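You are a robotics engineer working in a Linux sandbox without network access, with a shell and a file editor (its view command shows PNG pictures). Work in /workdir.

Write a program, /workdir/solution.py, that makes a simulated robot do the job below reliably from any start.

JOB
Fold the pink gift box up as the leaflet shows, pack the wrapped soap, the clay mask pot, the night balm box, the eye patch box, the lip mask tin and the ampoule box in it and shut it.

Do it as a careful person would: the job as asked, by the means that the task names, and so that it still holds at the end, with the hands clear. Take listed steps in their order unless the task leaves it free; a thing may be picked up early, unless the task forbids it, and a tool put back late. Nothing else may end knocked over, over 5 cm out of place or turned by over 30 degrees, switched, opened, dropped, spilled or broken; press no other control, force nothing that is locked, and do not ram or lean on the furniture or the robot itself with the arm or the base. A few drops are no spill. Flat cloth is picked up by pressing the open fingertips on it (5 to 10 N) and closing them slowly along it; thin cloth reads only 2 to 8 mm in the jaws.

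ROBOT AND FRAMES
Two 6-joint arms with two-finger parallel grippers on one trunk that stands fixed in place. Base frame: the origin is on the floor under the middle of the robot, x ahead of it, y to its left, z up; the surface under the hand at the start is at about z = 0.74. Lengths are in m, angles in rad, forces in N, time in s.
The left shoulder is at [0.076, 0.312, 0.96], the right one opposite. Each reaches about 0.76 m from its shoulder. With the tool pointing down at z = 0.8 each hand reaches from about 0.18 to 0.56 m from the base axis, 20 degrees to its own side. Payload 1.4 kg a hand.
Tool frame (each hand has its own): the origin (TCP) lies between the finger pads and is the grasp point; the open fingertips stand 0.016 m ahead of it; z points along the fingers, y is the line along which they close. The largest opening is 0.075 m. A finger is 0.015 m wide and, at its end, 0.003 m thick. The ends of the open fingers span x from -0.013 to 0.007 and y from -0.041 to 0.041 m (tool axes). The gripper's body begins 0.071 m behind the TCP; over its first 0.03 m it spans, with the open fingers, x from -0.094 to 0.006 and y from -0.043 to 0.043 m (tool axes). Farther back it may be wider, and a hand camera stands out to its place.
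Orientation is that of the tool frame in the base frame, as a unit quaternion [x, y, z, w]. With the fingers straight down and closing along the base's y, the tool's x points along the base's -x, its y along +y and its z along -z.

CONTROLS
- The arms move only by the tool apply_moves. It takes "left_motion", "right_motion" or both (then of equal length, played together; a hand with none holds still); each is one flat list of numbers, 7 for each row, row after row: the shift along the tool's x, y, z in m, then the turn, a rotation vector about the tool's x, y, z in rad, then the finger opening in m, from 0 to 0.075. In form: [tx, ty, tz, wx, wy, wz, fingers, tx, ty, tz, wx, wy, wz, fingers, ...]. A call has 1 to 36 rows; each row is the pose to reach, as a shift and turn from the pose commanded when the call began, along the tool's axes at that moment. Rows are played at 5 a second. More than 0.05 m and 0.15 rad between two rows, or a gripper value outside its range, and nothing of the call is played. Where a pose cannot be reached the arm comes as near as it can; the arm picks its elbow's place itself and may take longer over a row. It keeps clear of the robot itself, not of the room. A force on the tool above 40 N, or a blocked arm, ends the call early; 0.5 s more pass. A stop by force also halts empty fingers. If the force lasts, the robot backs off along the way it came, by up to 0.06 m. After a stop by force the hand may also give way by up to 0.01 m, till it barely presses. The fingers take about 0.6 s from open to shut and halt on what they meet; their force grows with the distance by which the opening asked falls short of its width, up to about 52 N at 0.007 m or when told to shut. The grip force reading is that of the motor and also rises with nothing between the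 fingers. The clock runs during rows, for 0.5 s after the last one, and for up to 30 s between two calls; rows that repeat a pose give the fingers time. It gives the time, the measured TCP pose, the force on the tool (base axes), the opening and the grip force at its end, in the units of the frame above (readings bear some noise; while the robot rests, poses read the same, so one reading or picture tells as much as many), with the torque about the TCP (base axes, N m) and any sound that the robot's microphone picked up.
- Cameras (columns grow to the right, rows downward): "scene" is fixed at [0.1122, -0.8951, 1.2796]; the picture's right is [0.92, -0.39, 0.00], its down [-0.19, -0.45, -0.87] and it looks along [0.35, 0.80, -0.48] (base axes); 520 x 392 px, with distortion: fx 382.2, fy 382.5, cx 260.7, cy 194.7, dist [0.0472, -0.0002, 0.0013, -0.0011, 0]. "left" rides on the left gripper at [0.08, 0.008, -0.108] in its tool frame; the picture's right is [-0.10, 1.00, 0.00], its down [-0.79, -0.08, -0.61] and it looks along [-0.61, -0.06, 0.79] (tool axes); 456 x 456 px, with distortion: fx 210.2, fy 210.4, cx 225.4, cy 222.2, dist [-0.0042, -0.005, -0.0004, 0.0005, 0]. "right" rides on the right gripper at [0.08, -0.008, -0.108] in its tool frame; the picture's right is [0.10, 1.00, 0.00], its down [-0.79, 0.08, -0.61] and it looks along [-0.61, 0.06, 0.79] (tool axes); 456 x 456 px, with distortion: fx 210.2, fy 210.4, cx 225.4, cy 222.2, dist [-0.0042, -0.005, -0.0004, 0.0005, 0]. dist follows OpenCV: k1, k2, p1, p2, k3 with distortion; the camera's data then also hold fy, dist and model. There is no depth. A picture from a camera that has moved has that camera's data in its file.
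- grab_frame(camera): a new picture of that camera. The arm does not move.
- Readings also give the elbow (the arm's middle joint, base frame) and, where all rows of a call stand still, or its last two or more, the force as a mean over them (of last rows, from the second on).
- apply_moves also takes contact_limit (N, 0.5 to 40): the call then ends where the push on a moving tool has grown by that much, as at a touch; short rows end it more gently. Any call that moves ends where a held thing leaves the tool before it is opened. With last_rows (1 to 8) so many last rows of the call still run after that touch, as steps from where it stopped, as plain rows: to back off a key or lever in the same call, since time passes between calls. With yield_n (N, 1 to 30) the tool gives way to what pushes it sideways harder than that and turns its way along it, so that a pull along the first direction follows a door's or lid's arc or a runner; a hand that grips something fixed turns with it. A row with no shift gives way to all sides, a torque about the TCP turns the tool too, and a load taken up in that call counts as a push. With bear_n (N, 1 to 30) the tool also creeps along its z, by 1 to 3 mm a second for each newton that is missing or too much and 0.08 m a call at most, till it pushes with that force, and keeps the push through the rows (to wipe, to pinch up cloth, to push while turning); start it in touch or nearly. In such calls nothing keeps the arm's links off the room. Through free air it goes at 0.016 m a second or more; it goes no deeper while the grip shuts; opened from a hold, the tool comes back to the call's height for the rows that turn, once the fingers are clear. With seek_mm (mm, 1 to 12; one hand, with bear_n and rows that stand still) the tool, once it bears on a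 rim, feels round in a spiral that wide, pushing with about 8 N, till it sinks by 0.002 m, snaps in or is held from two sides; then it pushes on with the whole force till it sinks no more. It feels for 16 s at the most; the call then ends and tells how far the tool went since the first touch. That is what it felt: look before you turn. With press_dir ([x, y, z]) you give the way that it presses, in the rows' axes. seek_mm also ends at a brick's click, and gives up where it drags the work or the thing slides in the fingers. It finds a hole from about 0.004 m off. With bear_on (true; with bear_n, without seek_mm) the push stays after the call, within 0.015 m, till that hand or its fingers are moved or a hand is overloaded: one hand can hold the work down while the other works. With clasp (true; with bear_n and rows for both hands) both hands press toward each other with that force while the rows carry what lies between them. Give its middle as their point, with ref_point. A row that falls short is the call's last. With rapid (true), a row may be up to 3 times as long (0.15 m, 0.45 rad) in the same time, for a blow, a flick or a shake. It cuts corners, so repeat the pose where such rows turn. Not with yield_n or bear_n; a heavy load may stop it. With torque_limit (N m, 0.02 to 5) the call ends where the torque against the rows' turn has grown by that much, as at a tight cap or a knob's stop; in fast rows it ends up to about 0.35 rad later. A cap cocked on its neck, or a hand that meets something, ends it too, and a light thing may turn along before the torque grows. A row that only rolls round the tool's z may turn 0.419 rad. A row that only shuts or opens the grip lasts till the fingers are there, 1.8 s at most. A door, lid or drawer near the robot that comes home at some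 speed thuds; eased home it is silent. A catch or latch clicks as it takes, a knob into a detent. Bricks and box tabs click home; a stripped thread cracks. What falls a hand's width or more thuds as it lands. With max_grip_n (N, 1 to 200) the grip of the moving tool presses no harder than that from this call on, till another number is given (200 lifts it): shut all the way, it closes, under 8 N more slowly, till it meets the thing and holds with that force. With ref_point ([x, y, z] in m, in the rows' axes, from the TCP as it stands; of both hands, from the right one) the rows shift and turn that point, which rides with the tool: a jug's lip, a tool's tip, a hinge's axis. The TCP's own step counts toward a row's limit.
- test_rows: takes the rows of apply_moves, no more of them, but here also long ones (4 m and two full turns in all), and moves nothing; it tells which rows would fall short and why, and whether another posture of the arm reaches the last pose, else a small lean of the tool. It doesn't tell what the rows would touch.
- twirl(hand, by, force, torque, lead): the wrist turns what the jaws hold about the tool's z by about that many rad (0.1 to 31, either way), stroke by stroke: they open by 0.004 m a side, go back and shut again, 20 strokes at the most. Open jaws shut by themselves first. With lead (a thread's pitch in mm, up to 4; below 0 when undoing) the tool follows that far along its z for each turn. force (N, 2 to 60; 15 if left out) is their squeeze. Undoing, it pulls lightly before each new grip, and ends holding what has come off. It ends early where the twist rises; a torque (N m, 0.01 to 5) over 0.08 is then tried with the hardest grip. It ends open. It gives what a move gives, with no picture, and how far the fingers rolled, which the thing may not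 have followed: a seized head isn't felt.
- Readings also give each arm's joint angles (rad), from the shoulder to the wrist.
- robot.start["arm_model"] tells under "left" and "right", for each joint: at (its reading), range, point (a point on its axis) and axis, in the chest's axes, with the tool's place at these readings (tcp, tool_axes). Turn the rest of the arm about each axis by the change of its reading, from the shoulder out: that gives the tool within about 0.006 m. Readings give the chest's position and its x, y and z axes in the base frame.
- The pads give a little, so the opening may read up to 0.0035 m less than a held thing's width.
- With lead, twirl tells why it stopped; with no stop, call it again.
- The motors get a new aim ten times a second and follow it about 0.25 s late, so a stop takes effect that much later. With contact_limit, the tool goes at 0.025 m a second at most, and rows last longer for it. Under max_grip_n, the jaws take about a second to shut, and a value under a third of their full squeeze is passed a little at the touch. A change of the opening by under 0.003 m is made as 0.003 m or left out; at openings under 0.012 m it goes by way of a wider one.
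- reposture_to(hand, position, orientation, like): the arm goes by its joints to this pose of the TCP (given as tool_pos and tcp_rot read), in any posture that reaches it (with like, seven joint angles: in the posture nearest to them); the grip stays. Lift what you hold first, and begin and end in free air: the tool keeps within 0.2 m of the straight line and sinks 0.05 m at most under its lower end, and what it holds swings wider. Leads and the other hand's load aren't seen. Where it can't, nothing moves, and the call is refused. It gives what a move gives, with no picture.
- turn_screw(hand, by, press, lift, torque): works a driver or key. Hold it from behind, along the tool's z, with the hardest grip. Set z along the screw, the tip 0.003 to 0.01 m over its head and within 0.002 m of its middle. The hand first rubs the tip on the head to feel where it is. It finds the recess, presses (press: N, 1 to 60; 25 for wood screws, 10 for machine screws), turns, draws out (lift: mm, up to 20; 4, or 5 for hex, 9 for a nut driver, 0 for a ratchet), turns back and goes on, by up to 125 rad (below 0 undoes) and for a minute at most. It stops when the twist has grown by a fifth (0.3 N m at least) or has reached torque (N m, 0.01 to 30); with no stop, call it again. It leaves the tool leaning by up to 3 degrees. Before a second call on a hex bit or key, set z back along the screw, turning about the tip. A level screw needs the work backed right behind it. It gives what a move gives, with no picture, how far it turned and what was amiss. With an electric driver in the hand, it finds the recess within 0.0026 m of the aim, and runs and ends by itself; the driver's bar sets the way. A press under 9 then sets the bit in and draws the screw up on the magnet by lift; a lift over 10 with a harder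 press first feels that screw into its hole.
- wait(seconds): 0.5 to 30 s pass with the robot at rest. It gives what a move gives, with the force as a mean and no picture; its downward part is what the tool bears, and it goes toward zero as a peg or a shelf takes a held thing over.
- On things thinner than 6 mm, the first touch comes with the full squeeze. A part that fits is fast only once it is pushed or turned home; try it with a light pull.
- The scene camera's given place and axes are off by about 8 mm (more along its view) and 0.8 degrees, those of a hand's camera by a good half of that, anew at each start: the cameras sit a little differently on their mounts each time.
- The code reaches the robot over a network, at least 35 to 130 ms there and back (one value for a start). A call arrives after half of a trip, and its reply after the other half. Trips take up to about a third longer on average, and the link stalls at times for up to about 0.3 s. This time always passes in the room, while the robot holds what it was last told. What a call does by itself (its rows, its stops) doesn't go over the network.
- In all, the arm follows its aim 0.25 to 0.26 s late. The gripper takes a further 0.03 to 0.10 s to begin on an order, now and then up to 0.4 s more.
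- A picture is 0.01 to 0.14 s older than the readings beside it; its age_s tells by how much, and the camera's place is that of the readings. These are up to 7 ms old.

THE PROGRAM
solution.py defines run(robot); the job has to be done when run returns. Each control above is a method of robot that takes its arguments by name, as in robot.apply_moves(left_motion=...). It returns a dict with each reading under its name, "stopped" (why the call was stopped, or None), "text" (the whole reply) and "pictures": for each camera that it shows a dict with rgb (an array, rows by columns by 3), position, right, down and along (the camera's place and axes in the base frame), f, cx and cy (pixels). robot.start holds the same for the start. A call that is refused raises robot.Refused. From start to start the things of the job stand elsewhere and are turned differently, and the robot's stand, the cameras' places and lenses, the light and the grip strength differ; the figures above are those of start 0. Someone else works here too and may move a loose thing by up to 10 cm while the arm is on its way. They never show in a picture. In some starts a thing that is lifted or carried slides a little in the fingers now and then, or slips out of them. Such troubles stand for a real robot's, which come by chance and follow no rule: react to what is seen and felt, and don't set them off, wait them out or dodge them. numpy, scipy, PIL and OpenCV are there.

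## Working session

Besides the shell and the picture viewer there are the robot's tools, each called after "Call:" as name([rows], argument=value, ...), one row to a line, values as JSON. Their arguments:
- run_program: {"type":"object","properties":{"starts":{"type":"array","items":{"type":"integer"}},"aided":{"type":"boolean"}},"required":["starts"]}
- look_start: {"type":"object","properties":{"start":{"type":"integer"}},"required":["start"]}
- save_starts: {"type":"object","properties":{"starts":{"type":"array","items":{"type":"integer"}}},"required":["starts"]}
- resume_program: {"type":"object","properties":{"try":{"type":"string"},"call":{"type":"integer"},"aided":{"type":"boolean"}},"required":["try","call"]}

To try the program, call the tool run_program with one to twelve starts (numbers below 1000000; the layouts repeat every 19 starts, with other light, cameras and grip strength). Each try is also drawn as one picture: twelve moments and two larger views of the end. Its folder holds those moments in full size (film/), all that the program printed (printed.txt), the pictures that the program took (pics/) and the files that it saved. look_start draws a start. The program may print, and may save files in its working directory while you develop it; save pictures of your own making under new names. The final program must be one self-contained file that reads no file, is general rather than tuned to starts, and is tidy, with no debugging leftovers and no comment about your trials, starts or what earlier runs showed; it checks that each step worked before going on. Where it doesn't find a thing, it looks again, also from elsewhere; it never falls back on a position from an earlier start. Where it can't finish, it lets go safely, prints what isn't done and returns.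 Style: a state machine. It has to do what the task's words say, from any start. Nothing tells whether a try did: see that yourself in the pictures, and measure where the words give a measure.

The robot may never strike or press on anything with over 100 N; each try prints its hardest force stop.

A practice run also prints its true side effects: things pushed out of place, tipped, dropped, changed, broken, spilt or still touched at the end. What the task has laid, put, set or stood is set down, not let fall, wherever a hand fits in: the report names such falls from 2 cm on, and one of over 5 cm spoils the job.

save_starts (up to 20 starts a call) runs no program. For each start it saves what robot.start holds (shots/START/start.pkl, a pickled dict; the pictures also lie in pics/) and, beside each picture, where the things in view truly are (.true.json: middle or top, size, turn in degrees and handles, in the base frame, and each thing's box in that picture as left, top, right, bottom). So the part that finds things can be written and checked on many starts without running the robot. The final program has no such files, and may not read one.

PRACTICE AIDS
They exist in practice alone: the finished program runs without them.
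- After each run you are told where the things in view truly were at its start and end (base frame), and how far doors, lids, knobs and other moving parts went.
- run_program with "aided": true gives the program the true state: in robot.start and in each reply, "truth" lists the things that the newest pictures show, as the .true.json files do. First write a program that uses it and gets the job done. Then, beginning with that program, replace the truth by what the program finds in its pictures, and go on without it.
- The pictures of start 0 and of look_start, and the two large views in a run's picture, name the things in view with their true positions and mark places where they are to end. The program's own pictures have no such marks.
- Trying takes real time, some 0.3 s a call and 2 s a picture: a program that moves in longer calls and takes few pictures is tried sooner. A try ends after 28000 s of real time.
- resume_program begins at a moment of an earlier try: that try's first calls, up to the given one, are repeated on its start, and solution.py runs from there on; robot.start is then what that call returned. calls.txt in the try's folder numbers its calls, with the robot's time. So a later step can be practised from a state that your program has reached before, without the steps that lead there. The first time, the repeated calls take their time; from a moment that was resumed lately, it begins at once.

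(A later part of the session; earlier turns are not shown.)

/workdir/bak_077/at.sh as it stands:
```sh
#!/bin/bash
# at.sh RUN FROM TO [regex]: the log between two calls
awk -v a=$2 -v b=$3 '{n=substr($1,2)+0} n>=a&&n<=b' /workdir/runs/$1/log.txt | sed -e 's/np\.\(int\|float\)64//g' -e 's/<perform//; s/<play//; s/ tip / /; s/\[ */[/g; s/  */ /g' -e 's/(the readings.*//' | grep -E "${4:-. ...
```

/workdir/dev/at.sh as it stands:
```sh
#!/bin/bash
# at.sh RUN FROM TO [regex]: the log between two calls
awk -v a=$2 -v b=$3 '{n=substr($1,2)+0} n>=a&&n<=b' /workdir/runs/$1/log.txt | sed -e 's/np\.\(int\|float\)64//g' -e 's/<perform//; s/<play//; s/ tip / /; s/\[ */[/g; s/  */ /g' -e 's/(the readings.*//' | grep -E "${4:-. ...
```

```bash
cd /workdir; sed -n '/^class Lift/,/^class Hoist/p' dev/p8_wall.py; for k in 1 3 6; do grep -A400 "SOUND.*click" runs/077_start$k/log.txt | grep -E "LOOK|PRINT|SHORT" | head -3 | cut -c1-220; done
```

```text
class Lift(Stroke):
    """The fingers pinch the standing inner wall and draw the front wall up by it."""
    watched, outcomes = (0.0, 0.08), [choices(6.0, front=(0, 60), inner=(45, 100))]

    def __init__(self, box, side, lean, pitch):
        self.crease = Crease(box, "front", side * (0.012 + 0.0005 * pitch))
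        self.side, self.lean, self.pitch = side, lean, pitch
        self.wall = raised(box, "front")
        self.slant = min(self.wall + raised(box, "inner"), 90 + lean)

    def pose(self, wall, slant):
        out, up = strip(wall, slant - wall, 0.036)
        return tool_at(self.crease.point + out * self.crease.out + up * UP,
                       self.crease.grip(slant, self.side, self.pitch))

    def hover(self):
        return shifted(self.pose(self.wall, self.slant), 0.06 * UP), 0.04

    def path(self):
        return list(map(self.pose, np.linspace(self.wall, 66, 10),
                        np.linspace(self.slant, 90 + self.lean, 10)))

    def retreat(self):
        end = self.pose(38, 90 + self.lean)
        return [end, shifted(end, -0.045 * end[:3, 2])]

    def poses(self):
        return [self.hover()[0], *self.path()[::3], self.retreat()[1]]

    def play(self, arm):
        arm.move(self.path()[0], step=0.02, hold=1)
        arm.settle(0.003)
        arm.move(width=0, hold=2, max_grip_n=20)
        arm.move(*self.path(), hold=4)
        low, away = self.retreat()
        arm.move(low, step=0.012)
        arm.move(width=0.04, hold=1, max_grip_n=200)
        arm.move(away)


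def lift_front(rig):
    return perform(rig, Lift, kinds_of((25, 15, 6), PITCHES), back_pins(rig))


class Tuck(Stroke):
    """The open hand leans over the front wall. The outer finger raises the wall and backs it,
    while the inner one folds the inner wall down over the ears. Then the hand holds the double
    wall together, and the other one presses its ridge down till the tabs click into the floor."""
    LEAN = 45
    watched = (0.0, 0.05)
    outcomes = [[folds | {"top": 0.25} for folds in choices(7.0, front=(20, 90), inner=(50, 110))]
                + [dict.fromkeys(("front", "inner", "top"), math.pi / 2)]]

    def __init__(self, box, side, pitch, aside, hold_pitch):
        self.crease = Crease(box, "front", side * (0.012 + 0.0005 * pitch))
        self.side, self.pitch, self.first = side, pitch, raised(box, "front")
        crease = Crease(box, "front", aside)
        self.holding = tool_at(crease.point - 0.0024 * crease.out + 0.024 * UP,
                               crease.grip(90, side, hold_pitch))

    def pose(self, outer, lean, width):
        """With the outer fingertip at a place, as (outward, up) from the crease."""
        point = self.crease.point + outer[0] * self.crease.out + outer[1] * UP
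        return tool_at(point, self.crease.grip(90 - lean, self.side, self.pitch),
                       [0.0015, -self.side * width / 2, TIP[2]]), width

    def hover(self, height=0.09):
        out, up = strip(self.first, 0, 0)
        return self.pose((out + 0.016, max(up - 0.018, 0.011) + height), self.LEAN, OPEN)

    def raising(self):
        return [self.pose(0.043 * heading(self.first + t * (90 - self.first)) + [0.005 * (1 - t), 0, 0],
                          self.LEAN + 7 * t, OPEN) for t in np.linspace(0, 1, 7)]

    def poised(self, off):
        """With the front wall upright, and the inner fingertip over the inner wall."""
        return self.pose((off, 0.043), self.LEAN + 7, 0.046)

    def tucking(self, bend, off):
        inner = strip(90, bend, 0.032)
        outer = np.array([0.0, np.interp(bend, [60, 90, 120, 150], [0.043, 0.036, 0.03, 0.024])])
        lean = math.degrees(math.atan2(inner[1] - outer[1], 1e-6 + outer[0] - inner[0]))
        return self.pose(outer + [off, 0], np.clip(lean, 0, self.LEAN),
                         float(np.linalg.norm(inner - outer)))

    def poses(self):
        return [T for T, _ in (self.hover(), self.hover(0), self.raising()[-1], self.tucking(110, 0),
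                               self.tucking(165, 0))] + [shifted(self.holding, 0.06 * UP), self.holding]

    def fold(self, arm, off):
        """Close on the two walls, and give way again if the inner one sticks."""
        arm.move(self.poised(off), step=0.004, hold=1, max_grip_n=200)
        arm.settle(0.002)
        arm.move(self.tucking(80, off), step=0.005, hold=1)
        arm.settle(0.002)
        for bend in (100, 115, 130, 145, 160, 180):
            arm.move(self.tucking(bend, off), step=0.005, hold=1, max_grip_n=20)
            if arm.get("gripper_width") > arm.width + 0.009:
                arm.move(self.tucking(110, off), self.tucking(80, off), step=0.008, max_grip_n=200)
                return False
        return True

    def latch(self, arm, press):
        rig, other = arm.rig, arm.other
        arm.move(self.holding, width=0.014, step=0.015, hold=1, max_grip_n=200)
        arm.settle(0.002)
        arm.move(width=0, hold=2, max_grip_n=10)
        other.lift_off()
        rig.join(other, rig.place @ press.poses[1], press.width)
        rig.heard = ""
        for aside in (0.0, 0.005, -0.005):
            T = shifted(rig.place @ press.poses[0], aside * self.crease.out)
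            with contextlib.suppress(Halt):
                other.bear(T, carry(T, TIP), 30.0)
                arm.move(width=0.012, hold=2, max_grip_n=200)
            arm.move(width=0, hold=2, max_grip_n=10)
            other.lift_off()
            if "click" in rig.heard:
                break

    def play(self, arm, press):
        arm.move(self.hover(0), step=0.02, hold=1)
        arm.settle(0.002)
        arm.move(*self.raising(), hold=1)
        if any(self.fold(arm, off) for off in (0.001, 0.0, -0.002, 0.003)):
            arm.move(width=0, hold=2, max_grip_n=40)
            self.latch(arm, press)
            arm.move(width=0.04, hold=2, max_grip_n=200)
            arm.move(shifted(arm.goal, 0.06 * UP))
        else:
            arm.move(self.poised(0), *self.raising()[::-1], self.hover(0), self.hover())


def ridge_presses(rig):
    """The ways to press on the front wall's ridge, with the fingertips staggered across it."""
    found = []
    for u, across, half, pitch in itertools.product(
            (-0.075, -0.05, 0.05, 0.075), (20, 35, 50, -20, -35, -50), (90, 270), (0, 15, -15)):
        T = tool_at([u, 0.071, TABLE + 0.056], upright(half + across, pitch))
        found += [Way(arm, [T, shifted(T, 0.045 * UP)], 0.1 * abs(pitch), beside=slice(-1, None),
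                      width=0.008 / abs(heading(across)[1]) - PAD) for arm in rig.arms.values()]
    return found


def tuck_front(rig):
    return perform(rig, Tuck, {(side, pitch, aside, held): 0.1 * abs(pitch) + 0.03 * abs(held)
                               for side in (1, -1) for pitch in PITCHES for aside in (0.06, -0.06)
                               for held in (0, 25 * side * np.sign(-aside))},
                   back_pins(rig), ridge_presses(rig))


# ---------------------------------------------------------------- the lid

class Hoist(Stroke):
#524 SHORT n: row 2 (row 2: the arm would meet the other arm; short by 0.026 m and 0.0 rad)
#524 PRINT fold the front wall over: the left hand was stopped: out of reach
#550 LOOK BAD True 0.78 at 0.428 -0.139 6 err [-2.  -2.9 -0.9] near 91/89 far 92/89 front 90/90 top 17/87 inner 111/92 fw 3/1? nfe 86/90 ffe 83/90 nbe 94/95 fbe 91/93? 1.0s
#577 LOOK BAD True 0.78 at 0.403 -0.184 -14 err [3.3 4.8 0.4] near 92/89 far 90/89 front 92/90 top 16/88 inner 109/92 fw 3/1? nfe 79/90 ffe 73/90 nbe 91/92 fbe 93/93? 1.0s
#657 LOOK BAD True 0.78 at 0.403 -0.187 -14 err [2.5 3.2 0.4] near 92/89 far 90/89 front 91/90 top 16/88 inner 109/91 fw 3/1? nfe 87/90 ffe 75/90 nbe 89/92 fbe 94/93? 1.2s
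#732 LOOK BAD True 0.79 at 0.404 -0.182 -14 err [ 2.7  3.6 -0. ] near 92/89 far 90/89 front 91/90 top 16/88 inner 110/91 fw 4/0? nfe 88/90 ffe 81/90 nbe 89/92 fbe 94/93? 1.3s
#607 LOOK BAD True 0.74 at 0.384 -0.194 -16 err [4.6 1.3 0.1] near 88/89 far 91/89 front 90/90 top 18/89 inner 111/91 fw 3/1? nfe 86/90 ffe 84/90 nbe 93/93 fbe 94/93? 1.0s
#691 LOOK good True 0.82 at 0.384 -0.190 -17 err [ 4.3  1.1 -0.8] near 89/90 far 92/90 front 90/90 top 92/95 inner 92/84 fw 3/1? nfe 87/90 ffe 85/90 nbe 92/93 fbe 94/93? 1.2s
#702 LOOK good True 0.83 at 0.414 -0.194 -4 err [ 2.   0.3 -0.4] near 90/90 far 92/90 front 90/90 top 91/95 inner 89/84 fw 3/1? nfe 87/90? ffe 85/90 nbe 92/93 fbe 94/93 0.2s
```

```bash
cd /workdir; W=130 dev/at.sh 077_start1 514 550 | cut -c1-105; echo; W=130 dev/at.sh 077_start10 556 566 | cut -c1-125;  W=130 dev/at.sh 077_start10 632 642 | cut -c1-125; sed -n '/    def resume/,$p' dev/p5_arm.py
```

```text
#514 touch<bear r [491 -61 59] err [-1 -1 2] w 20.0 g 0 F [0 0 2] [426 -139 0 y8 t0] near=89 far=89 front
#515 touch<bear r [491 -62 56] err [-2 -2 1] w 20.0 g 0 F [1 1 2] [426 -139 0 y8 t0] near=89 far=89 front
#516 touch<bear r [491 -61 55] err [-2 -1 2] w 20.0 g 0 F [1 0 3] [426 -139 0 y8 t0] near=89 far=89 front
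#517 touch<bear r [491 -61 54] err [-2 -1 3] w 20.0 g 0 F [-4 -2 4] [426 -139 0 y8 t0] near=89 far=89 fro
#518 touch<bear r [491 -61 54] err [-2 -1 5] w 20.0 g 0 F [4 1 9] [426 -139 0 y8 t0] near=89 far=89 front
#519 bear<latch r [486 -66 42] err [3 25 23] w 20.0 g 0 F [2 1 31] [426 -139 0 y8 t0] near=89 far=89 fron
#520 latch l [360 -77 25] err [1 4 1] w 12.4 g 0 F [0 1 -1] [426 -139 0 y8 t0] near=89 far=89 front=90 to
#520 SOUND click, click
#521 latch l [360 -77 25] err [1 4 0] w 5.9 g 26 F [0 0 0] [425 -139 0 y8 t0] near=89 far=89 front=90 top
#522 lift_off<latch r [489 -63 54] err [2 3 -3] w 20.0 g 0 F [-6 -4 1] [426 -139 0 y8 t0] near=89 far=89 
#523 play l [359 -75 24] err [0 6 -1] w 40.0 g 0 F [0 0 -2] [426 -139 0 y8 t0] near=89 far=89 front=90 to
#524 play l [361 -77 56] err [2 4 -29] w 40.0 g 0 F [0 -2 -3] [426 -139 0 y8 t0] near=89 far=89 front=90 
#524 SHORT n: row 2 (row 2: the arm would meet the other arm; short by 0.026 m and 0.0 rad)
#524 PRINT fold the front wall over: the left hand was stopped: out of reach
#525 let_go<take_turn l [360 -78 57] err [-1 -1 1] w 59.9 g 0 F [-1 1 -3] [426 -139 0 y8 t0] near=89 far=
#526 let_go<take_turn r [486 -65 54] err [-2 -2 1] w 40.0 g 0 F [-8 -4 1] [430 -135 0 y7 t0] near=89 far=
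#528 back_out<withdraw l [332 -49 57] err [-4 4 1] w 59.9 g 0 F [3 -4 -1] [430 -134 0 y7 t0] near=89 far=
#530 back_out<withdraw r [488 -64 82] err [-1 -1 -7] w 40.0 g 0 F [2 1 -2] [430 -134 0 y7 t0] near=89 far
#532 back_out<withdraw l [335 -29 82] err [-1 -1 2] w 59.9 g 0 F [3 -4 -2] [430 -134 0 y7 t0] near=89 far
#534 back_out<withdraw r [460 -65 110] err [-4 -3 -4] w 40.0 g 0 F [7 2 0] [430 -134 0 y7 t0] near=89 far
#536 back_out<withdraw l [330 -32 116] err [0 -3 1] w 59.9 g 0 F [2 0 -2] [430 -134 0 y7 t0] near=89 far=
#538 back_out<withdraw r [464 -86 136] err [0 1 -3] w 40.0 g 0 F [8 4 1] [430 -134 0 y7 t0] near=89 far=8
#540 back_out<withdraw l [322 8 125] err [-3 2 2] w 59.9 g 0 F [2 -5 1] [430 -134 0 y7 t0] near=89 far=89
#542 back_out<withdraw r [458 -122 136] err [-6 0 -3] w 40.0 g 0 F [7 3 -1] [430 -134 0 y7 t0] near=89 fa
#544 back_out<withdraw l [318 41 134] err [-1 2 3] w 59.9 g 0 F [2 -4 1] [430 -134 0 y7 t0] near=89 far=8
#545 travel<fly r [256 -380 206] err [-4 0 6] w 75.1 g 0 F [4 0 1] [430 -134 0 y7 t0] near=89 front=90 to
#546 travel<fly l [261 381 207] err [1 1 7] w 75.1 g 0 F [3 0 0] [430 -134 0 y7 t0] near=89 nfe=90 nbe=95
#546 TURN front_wall 5 t=867
#547 travel<fly r [256 -380 206] err [-4 0 6] w 75.1 g 0 F [3 0 1] [430 -134 0 y7 t0] near=89 nfe=90 nbe=
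#548 travel<fly l [394 -51 138] err [-3 2 5] w 75.1 g 0 F [-5 4 0] [430 -134 0 y7 t0] near=89 far=89 fron
#550 LOOK BAD True 0.78 at 0.428 -0.139 6 err [-2. -2.9 -0.9] near 91/89 far 92/89 front 90/90 top 17/87 
#550 STROKE Tuck ['front', 'top', 'inner'] (-1, 0, -0.06, (-25.0))

#556 fold l [408 -70 51] err [-6 -14 25] w 23.5 g 16 F [-2 14 0] [395 -128 0 y-20 t0] near=87 front=91 top=-4 inner=110 nfe=1
#557 fold l [405 -73 61] err [-5 -8 10] w 40.3 g 4 F [7 5 -2] [395 -128 1 y-20 t1] near=88 front=91 top=-3 inner=83 back=1 nf
#558 fold l [405 -74 68] err [-5 -9 6] w 46.7 g 3 F [3 9 0] [395 -128 1 y-20 t1] near=84 front=93 top=-3 inner=83 nfe=123 ffe
#559 settle<fold l [396 -89 91] err [-14 -24 29] w 46.1 g 0 F [-6 2 3] [395 -128 0 y-20 t0] near=75 front=90 top=-3 inner=76 
#560 settle<fold l [402 -76 86] err [-8 -11 24] w 45.2 g 0 F [-6 0 9] [395 -128 0 y-20 t0] near=77 front=77 top=-3 inner=87 n
#561 fold l [399 -89 76] err [-11 -22 25] w 40.3 g 0 F [-2 -3 10] [395 -128 0 y-20 t0] near=78 front=87 top=-2 inner=89 nfe=1
#562 settle<fold l [401 -83 73] err [-9 -17 22] w 39.6 g 0 F [-3 -4 20] [395 -128 0 y-20 t0] near=79 front=83 top=-2 inner=91
#563 settle<fold l [401 -79 68] err [-9 -13 17] w 39.1 g 0 F [-8 -5 29] [395 -128 0 y-20 t0] near=79 front=81 top=-2 inner=93
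#564 fold l [404 -80 60] err [-6 -14 17] w 34.8 g 0 F [0 0 6] [395 -128 0 y-20 t0] near=92 front=79 top=3 inner=115 nfe=89 ff
#564 STOP stopped in row 3 (left hand): the force on the tool passed its limit at 41 N 
#564 PRINT fold the front wall over: the left hand was stopped: stopped in row 3 (left hand): the force on the tool passed it
#565 let_go<take_turn l [402 -87 67] err [-2 -6 7] w 54.2 g 0 F [-6 0 8] [396 -127 0 y-20 t0] near=91 front=78 top=3 inner=11
#566 let_go<take_turn r [383 -172 8] err [8 3 5] w 19.7 g 0 F [-2 -2 10] [396 -127 0 y-20 t0] near=91 front=78 top=3 inner=11
#632 touch<bear r [487 -43 58] err [0 -1 3] w 20.1 g 0 F [0 1 6] [397 -96 1 y-12 t0] near=89 far=89 front=90 top=54 inner=125
#633 bear<latch r [481 -48 46] err [10 27 24] w 20.1 g 0 F [0 1 28] [397 -96 0 y-12 t0] near=89 far=89 front=90 top=55 inner=
#634 latch l [357 -12 25] err [3 1 0] w 11.7 g 0 F [0 0 0] [397 -96 0 y-12 t0] near=89 far=89 front=90 top=88 inner=91 nfe=90
#634 SOUND click, click
#635 latch l [358 -12 26] err [4 1 1] w 6.3 g 13 F [1 -1 1] [397 -96 0 y-12 t0] near=89 far=89 front=90 top=89 inner=91 nfe=9
#636 lift_off<latch r [483 -49 56] err [2 1 -4] w 20.1 g 0 F [-8 -4 1] [397 -96 0 y-12 t0] near=89 far=89 front=90 top=89 inn
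#637 play l [358 -12 25] err [4 0 1] w 40.3 g 0 F [1 -2 1] [397 -96 0 y-12 t0] near=89 far=89 front=90 top=88 inner=92 nfe=90
#638 play l [364 -18 83] err [9 -5 -1] w 40.3 g 0 F [-1 0 -2] [397 -96 0 y-12 t0] near=89 far=89 front=90 top=88 inner=92 nfe
#639 lift_off<unpin r [483 -49 64] err [0 0 -7] w 20.1 g 0 F [-3 -1 -2] [397 -96 0 y-12 t0] near=89 far=89 front=90 top=88 in
#640 unpin r [486 -47 120] err [4 2 -17] w 20.1 g 0 F [7 3 0] [397 -96 0 y-12 t0] near=89 far=89 front=90 top=88 inner=92 nfe
#640 SHORT an: row 2 (row 2: joint 4 at its end (1 is at the shoulder); short by 0.01 m and 0.0 rad)
#640 PRINT fold the front wall over: the right hand was stopped: out of reach
#641 let_go<take_turn l [360 -13 83] err [0 0 0] w 60.4 g 0 F [0 -2 -2] [397 -96 0 y-12 t0] near=89 far=89 front=90 top=88 in
#642 let_go<take_turn r [482 -50 118] err [-1 -1 -2] w 39.9 g 0 F [10 4 1] [397 -96 0 y-12 t0] near=89 far=89 front=90 top=88
    def resume(self):
        """After a stop the command is where the hand has got to."""
        self.aim, self.goal, self.trim = self.read_pose(), self.tool(), np.zeros(3)

    def settle(self, within=0.0015):
        """In free air, take out what the tool is off its goal."""
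        for _ in range(2):
            miss = self.goal[:3, 3] - self.tool()[:3, 3]
            if np.linalg.norm(miss) > 0.02:
                goal = self.goal
                self.resume()
                self.move(goal, hold=1)
            elif np.linalg.norm(miss) > within:
                self.trim = self.trim + 0.8 * miss
                self.move(hold=1)

    def route(self, T, since=None):
        """The way to a pose by the joints, no lower than its lower end where that can be."""
        since = self.goal if since is None else since
        start, end = self.kin.solve([since, T])
        lowest, path = min(since[2, 3], T[2, 3]), []
        for t in np.linspace(0, 1, int(np.abs(end - start).max() / 0.11) + 2)[1:]:
            between = self.kin.forward(start + t * (end - start))
            raised = shifted(between, UP * max(0.0, lowest - between[2, 3]))
            path.append(raised if self.reaches(raised) else between)
        return path

    def travel(self, T, width=None):
        self.trim = np.zeros(3)
        self.move(*self.route(T), width=width, step=0.048, turn_step=0.145, hold=1)
        for _ in range(2):
            if apart(self.tool(), T)[0] > 0.015:
                self.move(hold=3)

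    @property
    def berth(self):
        """Where the hand waits, over its own base."""
        side = np.sign(self.kin.base[1])
        return tool_at([0.26, 0.38 * side, TABLE + 0.2], axes(-UP, [-1.0, 0.0, 0.0]))

    def lift_off(self):
        """Stop pressing down, without dragging what is under the fingers."""
        here = self.tool()
        self.trim = np.zeros(3)
        self.move(shifted(here, 0.003 * UP), shifted(here, 0.015 * UP), step=0.008)

    def lifted(self, T, height):
        """A pose straight over another, or over it and in where the arm is too short, with the tip
        at least that high."""
        way = max(TABLE + height - carry(T, TIP)[2], 0.0) * UP
        inward = unit((self.kin.base - T[:3, 3]) * [1, 1, 0])
        poses = [shifted(T, way + k * inward) for k in np.arange(0, 0.1, 0.01)]
        good = self.reaches(poses)
        return poses[int(np.argmax(good))] if way.any() and good.any() else T

    def rise(self, height):
        T = self.lifted(self.goal, height)
        if T is not self.goal:
            self.move(T)

    @property
    def other(self):
        return self.rig.right if self is self.rig.left else self.rig.left

    def gap(self, poses):
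        """How near the arm comes to the other one at some poses."""
        return arms_apart(self.kin.balls(poses), self.other.kin.balls([self.other.goal]))

    def free_to(self, T):
        """Whether the hand can rise and go to a pose without coming near the other arm."""
        over = self.lifted(self.goal, 0.1)
        return self.gap([over] + self.route(T, over)) > min(0.012, self.gap([self.goal]) - 0.002)

    def back_out(self):
        """Take a short step that the robot allows: up, back along the fingers, and away from the
        other arm."""
        low = carry(self.goal, TIP)[2] < TABLE + 0.1
        wanted = unit(1.5 * UP - self.goal[:3, 2] if low else (self.berth - self.goal)[:3, 3] + 0.01 * UP)
        ways = np.vstack([wanted, AROUND[AROUND[:, 2] > -0.1 * (not low) - 0.01]])
        poses = np.array([shifted(self.goal, 0.035 * way) for way in ways])
        merit = ways @ wanted + self.reaches(poses) + [40 * min(self.gap([T]), 0.02) for T in poses]
        for T in poses[np.argsort(-merit)]:
            rows = self.motion([(self.motor_pose(T), self.width)])
            if "fall short" not in self.rig.call("test_rows", **rows)["text"]:
                return self.move(T, step=0.02)
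```

```bash
cd /workdir; wc -l dev/p*.py; cat dev/y.sh; cat /tmp/e.py; ls
```

```text
   171 dev/p1_core.py
   143 dev/p2_box.py
   265 dev/p3_see.py
   186 dev/p4_know.py
   299 dev/p5_arm.py
   100 dev/p5_room.py
   376 dev/p6_rig.py
   318 dev/p7_fold.py
   423 dev/p8_wall.py
   341 dev/p9_pack.py
   119 dev/p9z_job.py
  2741 total
#!/bin/bash
# usage: y.sh < experiment  (all tidy parts + harness + main(rig))
cd /workdir; cat dev/p[1-9]*_*.py dev/x_dev.py - > solution.py; python3 -m py_compile solution.py
MAXT=2100
MAXFAIL=4
__pycache__
bak_070
bak_077
dev
dev_bak1
pics
runs
shots
solution.py
start0
states
v
```

```bash
cd /workdir; cat dev/p8_wall.py
```

```text
# ---------------------------------------------------------------- the ears and the front wall

PITCHES = (0, 12, -12, 24, -24)


class Fork(Stroke):
    """The fingers straddle an ear from above, and the wrist rolls it round its crease."""
    LAST = 148

    def __init__(self, box, name, side, lean):
        wall = PANELS[name].parent
        self.first = math.degrees(box.folds[name])
        self.loose = Crease(box, name)
        self.held = Crease(box.folded({wall: math.radians(90 - lean)}), name)
        self.righting = -0.009 * (UP + Crease(box, wall).out)     # pulls the side upright
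        self.side = side                # 1 with the camera towards the ear's tip
        self.expect(name, 0, 120)

    def pose(self, degrees, crease=None):
        crease = crease or self.held
        down = -self.held.axis * np.sign(self.held.axis[2])
        return tool_at(crease.at(0.035 + 0.008 * self.side, degrees),
                       axes(down, self.side * self.held.way(degrees)))

    def hover(self):
        return shifted(self.pose(self.first, self.loose), 0.07 * UP), 0.04

    def poses(self):
        return [self.hover()[0], self.pose(self.first, self.loose), shifted(self.pose(85), 0.07 * UP),
                *map(self.pose, np.linspace(self.first, self.LAST, 4)[1:])]

    def play(self, arm):
        arm.move(self.pose(self.first, self.loose), step=0.02, hold=1)
        arm.settle(0.003)
        arm.move((self.pose(self.first), 0.012), step=0.004)
        arm.move(*map(self.pose, np.linspace(self.first, self.LAST, 18)), width=0.004, hold=6)
        arm.move(*map(self.pose, np.linspace(self.LAST, 85, 8)[1:]))
        arm.move(width=0, max_grip_n=5)
        arm.move(shifted(arm.goal, self.righting), step=0.004, hold=1)
        arm.move(width=0.025, max_grip_n=200)
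        arm.move(shifted(arm.goal, 0.07 * UP))


def fork_ear(rig, name):
    return perform(rig, lambda box, *kind: Fork(box, name, *kind),
                   {(side, lean): 0.2 * lean for side in (1, -1) for lean in (5, 12)}, rig.holds())


class Squeeze(Stroke):
    """One finger backs a side from outside, and the other one lays its ear flat against it."""
    RADIUS = 0.034                      # of the place where the inner finger pushes

    def __init__(self, box, name, side, pitch):
        self.crease = Crease(box.folded({PANELS[name].parent: math.pi / 2}), name)
        self.first = math.degrees(box.folds[name]) - 20
        self.axes = axes(-UP, -side * self.crease.out) @ turn([0, 1, 0], math.radians(pitch))
        top = np.array([0.007 if side > 0 else -0.021, 0.0, TIP[2] - 0.019])
        self.lead = -self.axes @ (top - TIP) @ self.crease.out     # of the edge that meets the ear
        self.expect(name, 50, 115)

    def pose(self, angle, outer=0.002):
        out, inner, _ = self.RADIUS * heading(angle)
        point = (self.crease.point + (out + self.lead * min(1, (180 - angle) / 45)) * self.crease.out
                 + (inner - outer) / 2 * self.crease.up + 0.005 * UP)
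        return tool_at(point, self.axes), max(inner + outer, 0.0)

    def hover(self):
        T, width = self.pose(self.first, 0.014)
        return shifted(T, 0.075 * UP), width

    def path(self):
        return [self.pose(a, np.interp(a, [90, 120, 180], [0.01, 0.002, 0.0]))
                for a in np.linspace(self.first, 180, 14)]

    def poses(self):
        return [T for T, _ in [self.hover(), self.pose(self.first, 0.014)] + self.path()[::-6]]

    def play(self, arm):
        arm.move(self.pose(self.first, 0.014), step=0.025, hold=1)
        arm.settle(0.003)
        arm.move(*self.path(), hold=5, max_grip_n=12)
        T, width = self.pose(65, 0.012)
        arm.move(*self.path()[:3:-1], (T, width), shifted(T, 0.075 * UP), max_grip_n=200)


def squeeze_ear(rig, name):
    return perform(rig, lambda box, *kind: Squeeze(box, name, *kind),
                   {(side, pitch): 0.1 * abs(pitch) + 3 * (side < 0) for side in (1, -1)
                    for pitch in (0, 15, -15, 28, -28)}, rig.holds())


def back_pins(rig):
    return rig.holds([("floor", -0.055)])


def scoop_inner(rig):
    return perform(rig, lambda box, *kind: Scoop(box, "inner", *kind), kinds_of((15, 7), PITCHES),
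                   back_pins(rig))


def strip(wall, bend, radius):
    """A place on the inner wall, as (outward, up) from the front wall's crease, for an angle of
    the front wall and of the inner wall against it."""
    return (0.056 * heading(wall) + radius * heading(wall + bend))[:2]


class Lift(Stroke):
    """The fingers pinch the standing inner wall and draw the front wall up by it."""
    watched, outcomes = (0.0, 0.08), [choices(6.0, front=(0, 60), inner=(45, 100))]

    def __init__(self, box, side, lean, pitch):
        self.crease = Crease(box, "front", side * (0.012 + 0.0005 * pitch))
        self.side, self.lean, self.pitch = side, lean, pitch
        self.wall = raised(box, "front")
        self.slant = min(self.wall + raised(box, "inner"), 90 + lean)

    def pose(self, wall, slant):
        out, up = strip(wall, slant - wall, 0.036)
        return tool_at(self.crease.point + out * self.crease.out + up * UP,
                       self.crease.grip(slant, self.side, self.pitch))

    def hover(self):
        return shifted(self.pose(self.wall, self.slant), 0.06 * UP), 0.04

    def path(self):
        return list(map(self.pose, np.linspace(self.wall, 66, 10),
                        np.linspace(self.slant, 90 + self.lean, 10)))

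    def retreat(self):
        end = self.pose(38, 90 + self.lean)
        return [end, shifted(end, -0.045 * end[:3, 2])]

    def poses(self):
        return [self.hover()[0], *self.path()[::3], self.retreat()[1]]

    def play(self, arm):
        arm.move(self.path()[0], step=0.02, hold=1)
        arm.settle(0.003)
        arm.move(width=0, hold=2, max_grip_n=20)
        arm.move(*self.path(), hold=4)
        low, away = self.retreat()
        arm.move(low, step=0.012)
        arm.move(width=0.04, hold=1, max_grip_n=200)
        arm.move(away)


def lift_front(rig):
    return perform(rig, Lift, kinds_of((25, 15, 6), PITCHES), back_pins(rig))


class Tuck(Stroke):
    """The open hand leans over the front wall. The outer finger raises the wall and backs it,
    while the inner one folds the inner wall down over the ears. Then the hand holds the double
    wall together, and the other one presses its ridge down till the tabs click into the floor."""
    LEAN = 45
    watched = (0.0, 0.05)
    outcomes = [[folds | {"top": 0.25} for folds in choices(7.0, front=(20, 90), inner=(50, 110))]
                + [dict.fromkeys(("front", "inner", "top"), math.pi / 2)]]

    def __init__(self, box, side, pitch, aside, hold_pitch):
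        self.crease = Crease(box, "front", side * (0.012 + 0.0005 * pitch))
        self.side, self.pitch, self.first = side, pitch, raised(box, "front")
        crease = Crease(box, "front", aside)
        self.holding = tool_at(crease.point - 0.0024 * crease.out + 0.024 * UP,
                               crease.grip(90, side, hold_pitch))

    def pose(self, outer, lean, width):
        """With the outer fingertip at a place, as (outward, up) from the crease."""
        point = self.crease.point + outer[0] * self.crease.out + outer[1] * UP
        return tool_at(point, self.crease.grip(90 - lean, self.side, self.pitch),
                       [0.0015, -self.side * width / 2, TIP[2]]), width

    def hover(self, height=0.09):
        out, up = strip(self.first, 0, 0)
        return self.pose((out + 0.016, max(up - 0.018, 0.011) + height), self.LEAN, OPEN)

    def raising(self):
        return [self.pose(0.043 * heading(self.first + t * (90 - self.first)) + [0.005 * (1 - t), 0, 0],
                          self.LEAN + 7 * t, OPEN) for t in np.linspace(0, 1, 7)]

    def poised(self, off):
        """With the front wall upright, and the inner fingertip over the inner wall."""
        return self.pose((off, 0.043), self.LEAN + 7, 0.046)

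    def tucking(self, bend, off):
        inner = strip(90, bend, 0.032)
        outer = np.array([0.0, np.interp(bend, [60, 90, 120, 150], [0.043, 0.036, 0.03, 0.024])])
        lean = math.degrees(math.atan2(inner[1] - outer[1], 1e-6 + outer[0] - inner[0]))
        return self.pose(outer + [off, 0], np.clip(lean, 0, self.LEAN),
                         float(np.linalg.norm(inner - outer)))

    def poses(self):
        return [T for T, _ in (self.hover(), self.hover(0), self.raising()[-1], self.tucking(110, 0),
                               self.tucking(165, 0))] + [shifted(self.holding, 0.06 * UP), self.holding]

    def fold(self, arm, off):
        """Close on the two walls, and give way again if the inner one sticks."""
        arm.move(self.poised(off), step=0.004, hold=1, max_grip_n=200)
        arm.settle(0.002)
        arm.move(self.tucking(80, off), step=0.005, hold=1)
        arm.settle(0.002)
        for bend in (100, 115, 130, 145, 160, 180):
            arm.move(self.tucking(bend, off), step=0.005, hold=1, max_grip_n=20)
            if arm.get("gripper_width") > arm.width + 0.009:
                arm.move(self.tucking(110, off), self.tucking(80, off), step=0.008, max_grip_n=200)
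                return False
        return True

    def latch(self, arm, press):
        rig, other = arm.rig, arm.other
        arm.move(self.holding, width=0.014, step=0.015, hold=1, max_grip_n=200)
        arm.settle(0.002)
        arm.move(width=0, hold=2, max_grip_n=10)
        other.lift_off()
        rig.join(other, rig.place @ press.poses[1], press.width)
        rig.heard = ""
        for aside in (0.0, 0.005, -0.005):
            T = shifted(rig.place @ press.poses[0], aside * self.crease.out)
            with contextlib.suppress(Halt):
                other.bear(T, carry(T, TIP), 30.0)
                arm.move(width=0.012, hold=2, max_grip_n=200)
            arm.move(width=0, hold=2, max_grip_n=10)
            other.lift_off()
            if "click" in rig.heard:
                break

    def play(self, arm, press):
        arm.move(self.hover(0), step=0.02, hold=1)
        arm.settle(0.002)
        arm.move(*self.raising(), hold=1)
        if any(self.fold(arm, off) for off in (0.001, 0.0, -0.002, 0.003)):
            arm.move(width=0, hold=2, max_grip_n=40)
            self.latch(arm, press)
            arm.move(width=0.04, hold=2, max_grip_n=200)
            arm.move(shifted(arm.goal, 0.06 * UP))
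        else:
            arm.move(self.poised(0), *self.raising()[::-1], self.hover(0), self.hover())


def ridge_presses(rig):
    """The ways to press on the front wall's ridge, with the fingertips staggered across it."""
    found = []
    for u, across, half, pitch in itertools.product(
            (-0.075, -0.05, 0.05, 0.075), (20, 35, 50, -20, -35, -50), (90, 270), (0, 15, -15)):
        T = tool_at([u, 0.071, TABLE + 0.056], upright(half + across, pitch))
        found += [Way(arm, [T, shifted(T, 0.045 * UP)], 0.1 * abs(pitch), beside=slice(-1, None),
                      width=0.008 / abs(heading(across)[1]) - PAD) for arm in rig.arms.values()]
    return found


def tuck_front(rig):
    return perform(rig, Tuck, {(side, pitch, aside, held): 0.1 * abs(pitch) + 0.03 * abs(held)
                               for side in (1, -1) for pitch in PITCHES for aside in (0.06, -0.06)
                               for held in (0, 25 * side * np.sign(-aside))},
                   back_pins(rig), ridge_presses(rig))


# ---------------------------------------------------------------- the lid

class Hoist(Stroke):
    """The fingers pinch a wing, which turns between them, and raise the lid and the back wall."""
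    watched, outcomes = (0.0, -0.08), [choices(5.0, back=(0, 70), lid=(-10, 20))]

    def __init__(self, box, wing, pitch, last):
        self.box, self.wing, sign = box, wing, PANELS[wing].out[0]
        self.first, self.last = raised(box, "back"), last
        self.spot = [sign * 0.1235, -0.2405, 0.0]
        self.axes = (box.frame()[:3, :3] @ turn([0, 1, 0], sign * (math.pi / 2 - box.folds[wing]))
                     @ upright(-90, pitch))

    def pose(self, back, lift=0.0):
        T = self.box.folded({"back": math.radians(back)}).frames()[self.wing]
        return tool_at(carry(T, self.spot) + lift * UP, self.axes, [0.001, 0.0, 0.009])

    def hover(self):
        return self.pose(self.first, 0.07), 0.04

    def poses(self):
        return [self.hover()[0], self.pose(self.first), self.pose(40, 0.055), self.pose(self.last)]

    def play(self, arm):
        arm.move(self.pose(self.first, 0.03), hold=1)
        arm.settle()
        arm.move(self.pose(self.first), step=0.015, hold=1)
        arm.move(width=0, hold=2, max_grip_n=4)
        arm.move(*[self.pose(a, 0.005) for a in np.linspace(self.first, self.last, 18)], hold=3)
        arm.move(*[self.pose(a, 0.005) for a in np.linspace(self.last, 40, 9)])
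        arm.move(width=0.016, hold=1, max_grip_n=200)
        arm.move(shifted(arm.goal, -0.05 * self.axes[:, 2]))


def hoist_back(rig):
    return perform(rig, Hoist, {(wing, pitch, last): 0.1 * abs(pitch) + 0.25 * (82 - last)
                                for wing in ("far wing", "near wing") for pitch in (0, 12, -12, 22)
                                for last in (82, 72, 62)},
                   rig.holds([("floor", 0.02), ("floor", 0.04)], [{"back": math.radians(78)}]),
                   arms=[rig.right])


class Nudge:
    """The shut fingers lean over the front wall. They back the box, and then push the flap in."""

    def __init__(self, box, side, pitch):
        self.crease, self.side, self.pitch = Crease(box, "front"), side, pitch

    def at(self, v, z, slant=60):
        return tool_at(self.crease.point + (v - 0.0745) * self.crease.out + z * UP,
                       self.crease.grip(slant, self.side, self.pitch), [0.0015, self.side * PAD, TIP[2]])

    def on(self, gape, fold, clear=0.0):
        """For the angle by which the lid is still open, and that of the flap."""
        v, z, _ = (0.142 * heading(gape) + 0.029 * heading(gape - fold)
                   + clear * heading(gape - fold + 90) + [-0.0765, 0.052, 0.0])
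        return self.at(v, z)

    def poses(self):
        return [self.at(0.078, 0.032, 46), self.at(0.115, 0.04, 46), self.at(0.125, 0.14),
                self.on(30, 45, 0.045), self.at(0.061, 0.06)]


class Shut(Stroke):
    """The shut fingers get behind the lid's end and stand it up. Then they go down to its hinge and
    astride it: one backs the back wall, and the other lowers the lid while the other hand pushes
    the flap in."""
    LEAN, GAPE = 38, 30
    watched = (0.0, -0.03)
    outcomes = [choices(5.0, back=(0, 90), lid=(0, 95)), choices(5.0, flap=(10, 95))]

    def __init__(self, box, side, pitch):
        self.crease, self.side, self.pitch = Crease(box, "back"), side, pitch
        back, lid = raised(box, "back"), raised(box, "lid")
        self.stages = [(min(back + 0.87 * (slant - back - lid), 90), slant,
                        np.interp(slant, [60, 100], [0.012, 0.025]))
                       for slant in np.arange(back + lid, 108, 4) if back + lid < 90]
        back, slant, _ = self.stages[-1] if self.stages else (back, back + lid, None)
        lid, depth = slant - back, np.interp(back, [70, 88], [0.118, 0.097])
        self.stages += [(angle, angle + lid, depth) for angle in np.linspace(back, 90, 6)]
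        self.stages += [(90, slant, 0.097) for slant in np.linspace(90 + lid, 178 - self.GAPE, 6)]

    def held(self, point, width):
        """With the front fingertip at a point."""
        return tool_at(point, self.crease.grip(90 - self.LEAN, self.side, self.pitch),
                       [0.0015, self.side * width / 2, TIP[2]]), width

    def behind(self, back, slant, depth, clear=0.0):
        """For the angles of the back wall and of the lid over the table, that far from its end."""
        edge, along = self.crease.at(0.052, back), max(slant, 90 - self.LEAN)
        point = (edge + 0.142 * self.crease.way(slant) - depth * self.crease.way(along)
                 + (PAD + clear) * self.crease.way(along - 90))
        return self.held(point, np.clip(1.6 * (point[2] - TABLE - 0.015), 0, OPEN) * (depth > 0.05))

    def astride(self, gape, width=0.06):
        """For the angle by which the lid is still open."""
        return self.held(self.crease.point - 0.047 * self.crease.out
                         + (0.0528 + 0.047 * math.tan(math.radians(gape))) * UP, width)

    def hover(self):
        T, width = self.behind(*self.stages[0], 0.022)
        return shifted(T, -0.07 * T[:3, 2]), width

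    def poses(self):
        rows = [self.hover(), self.behind(*self.stages[0], 0.022),
                *(self.behind(*stage) for stage in self.stages[:-11:3]),
                *(self.astride(gape) for gape in (55, self.GAPE, -10))]
        return [T for T, _ in rows]

    def play(self, arm, aid):
        rig, other = arm.rig, arm.other
        backing, low, high, over, _ = Nudge(rig.box, *aid.kind).poses()
        rig.join(other, high, 0.0)
        other.move(low, shifted(backing, -0.012 * self.crease.out), step=0.02, hold=1)
        other.settle(0.002)
        other.move(backing, step=0.006)
        arm.move(self.behind(*self.stages[0], 0.022), step=0.025, hold=1)
        arm.settle(0.003)
        arm.move(*[self.behind(*stage) for stage in self.stages], step=0.015)
        arm.move(self.astride(self.GAPE), step=0.005, hold=1)
        other.move(low, high, over, step=0.025, hold=1)
        rig.estimate.assume("back", math.radians(89), 0.03)
        rig.estimate.assume("lid", math.radians(90 - self.GAPE), 0.1)
        lag = 0.0                       # by how much the lid stands higher than is asked for
        for _ in range(3):
            rig.estimate.loosen(0.05, "flap")
            with contextlib.suppress(Trouble):
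                rig.glance(other, [choices(2.0, lid=(42, 78))])
            gape = 180 - raised(rig.box, "back") - raised(rig.box, "lid")
            shift = np.linalg.norm(Crease(rig.box, "back").point - self.crease.point)
            if abs(gape - self.GAPE) < 3.5 and shift < 0.005:
                break
            self.crease, lag = Crease(rig.box, "back"), lag + 0.7 * (gape - self.GAPE)
            arm.move(self.astride(self.GAPE - lag), step=0.005, hold=1)
            gape = self.GAPE + 0.3 * (gape - self.GAPE)
        self.close(arm, Nudge(rig.box, *aid.kind), gape, lag)

    def close(self, arm, nudge, gape, lag):
        other, fold = arm.other, raised(arm.rig.box, "flap")
        other.move(nudge.on(gape, fold, 0.02), hold=1)
        other.settle()
        other.move(*[nudge.on(gape, angle) for angle in np.linspace(fold + 7, 97, 4)],
                   step=0.008, hold=1)
        other.settle()
        for gape, z in ((24, 0.079), (18, 0.068), (13, 0.06)):
            arm.move(self.astride(gape - lag))
            other.move(nudge.at(0.061, z), step=0.008, hold=1)
            other.settle(0.002)
        arm.move(self.astride(6 - lag), hold=1)
        other.move(nudge.at(0.09, 0.075), nudge.at(0.12, 0.1), step=0.015)
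        free = arm.get("force")[2]
        for gape in range(0, -21, -5):
            arm.move(self.astride(gape - lag), step=0.004, hold=1)
            if arm.get("force")[2] > max(free, 3) + 6:
                break
        arm.move(self.astride(0, 0.07), self.astride(55, 0.07), step=0.015)


def shut_lid(rig):
    kinds = {(side, pitch): 0.1 * abs(pitch) for side in (1, -1) for pitch in (0, -15, -28)}
    nudges = [Way(rig.left, Nudge(rig.model, side, pitch).poses(), 0.1 * abs(pitch),
                  kind=(side, pitch), beside=slice(-2, None))
              for side in (1, -1) for pitch in (0, 15, -15, 28, -28)]
    return perform(rig, Shut, kinds, aids=nudges, arms=[rig.right])
```

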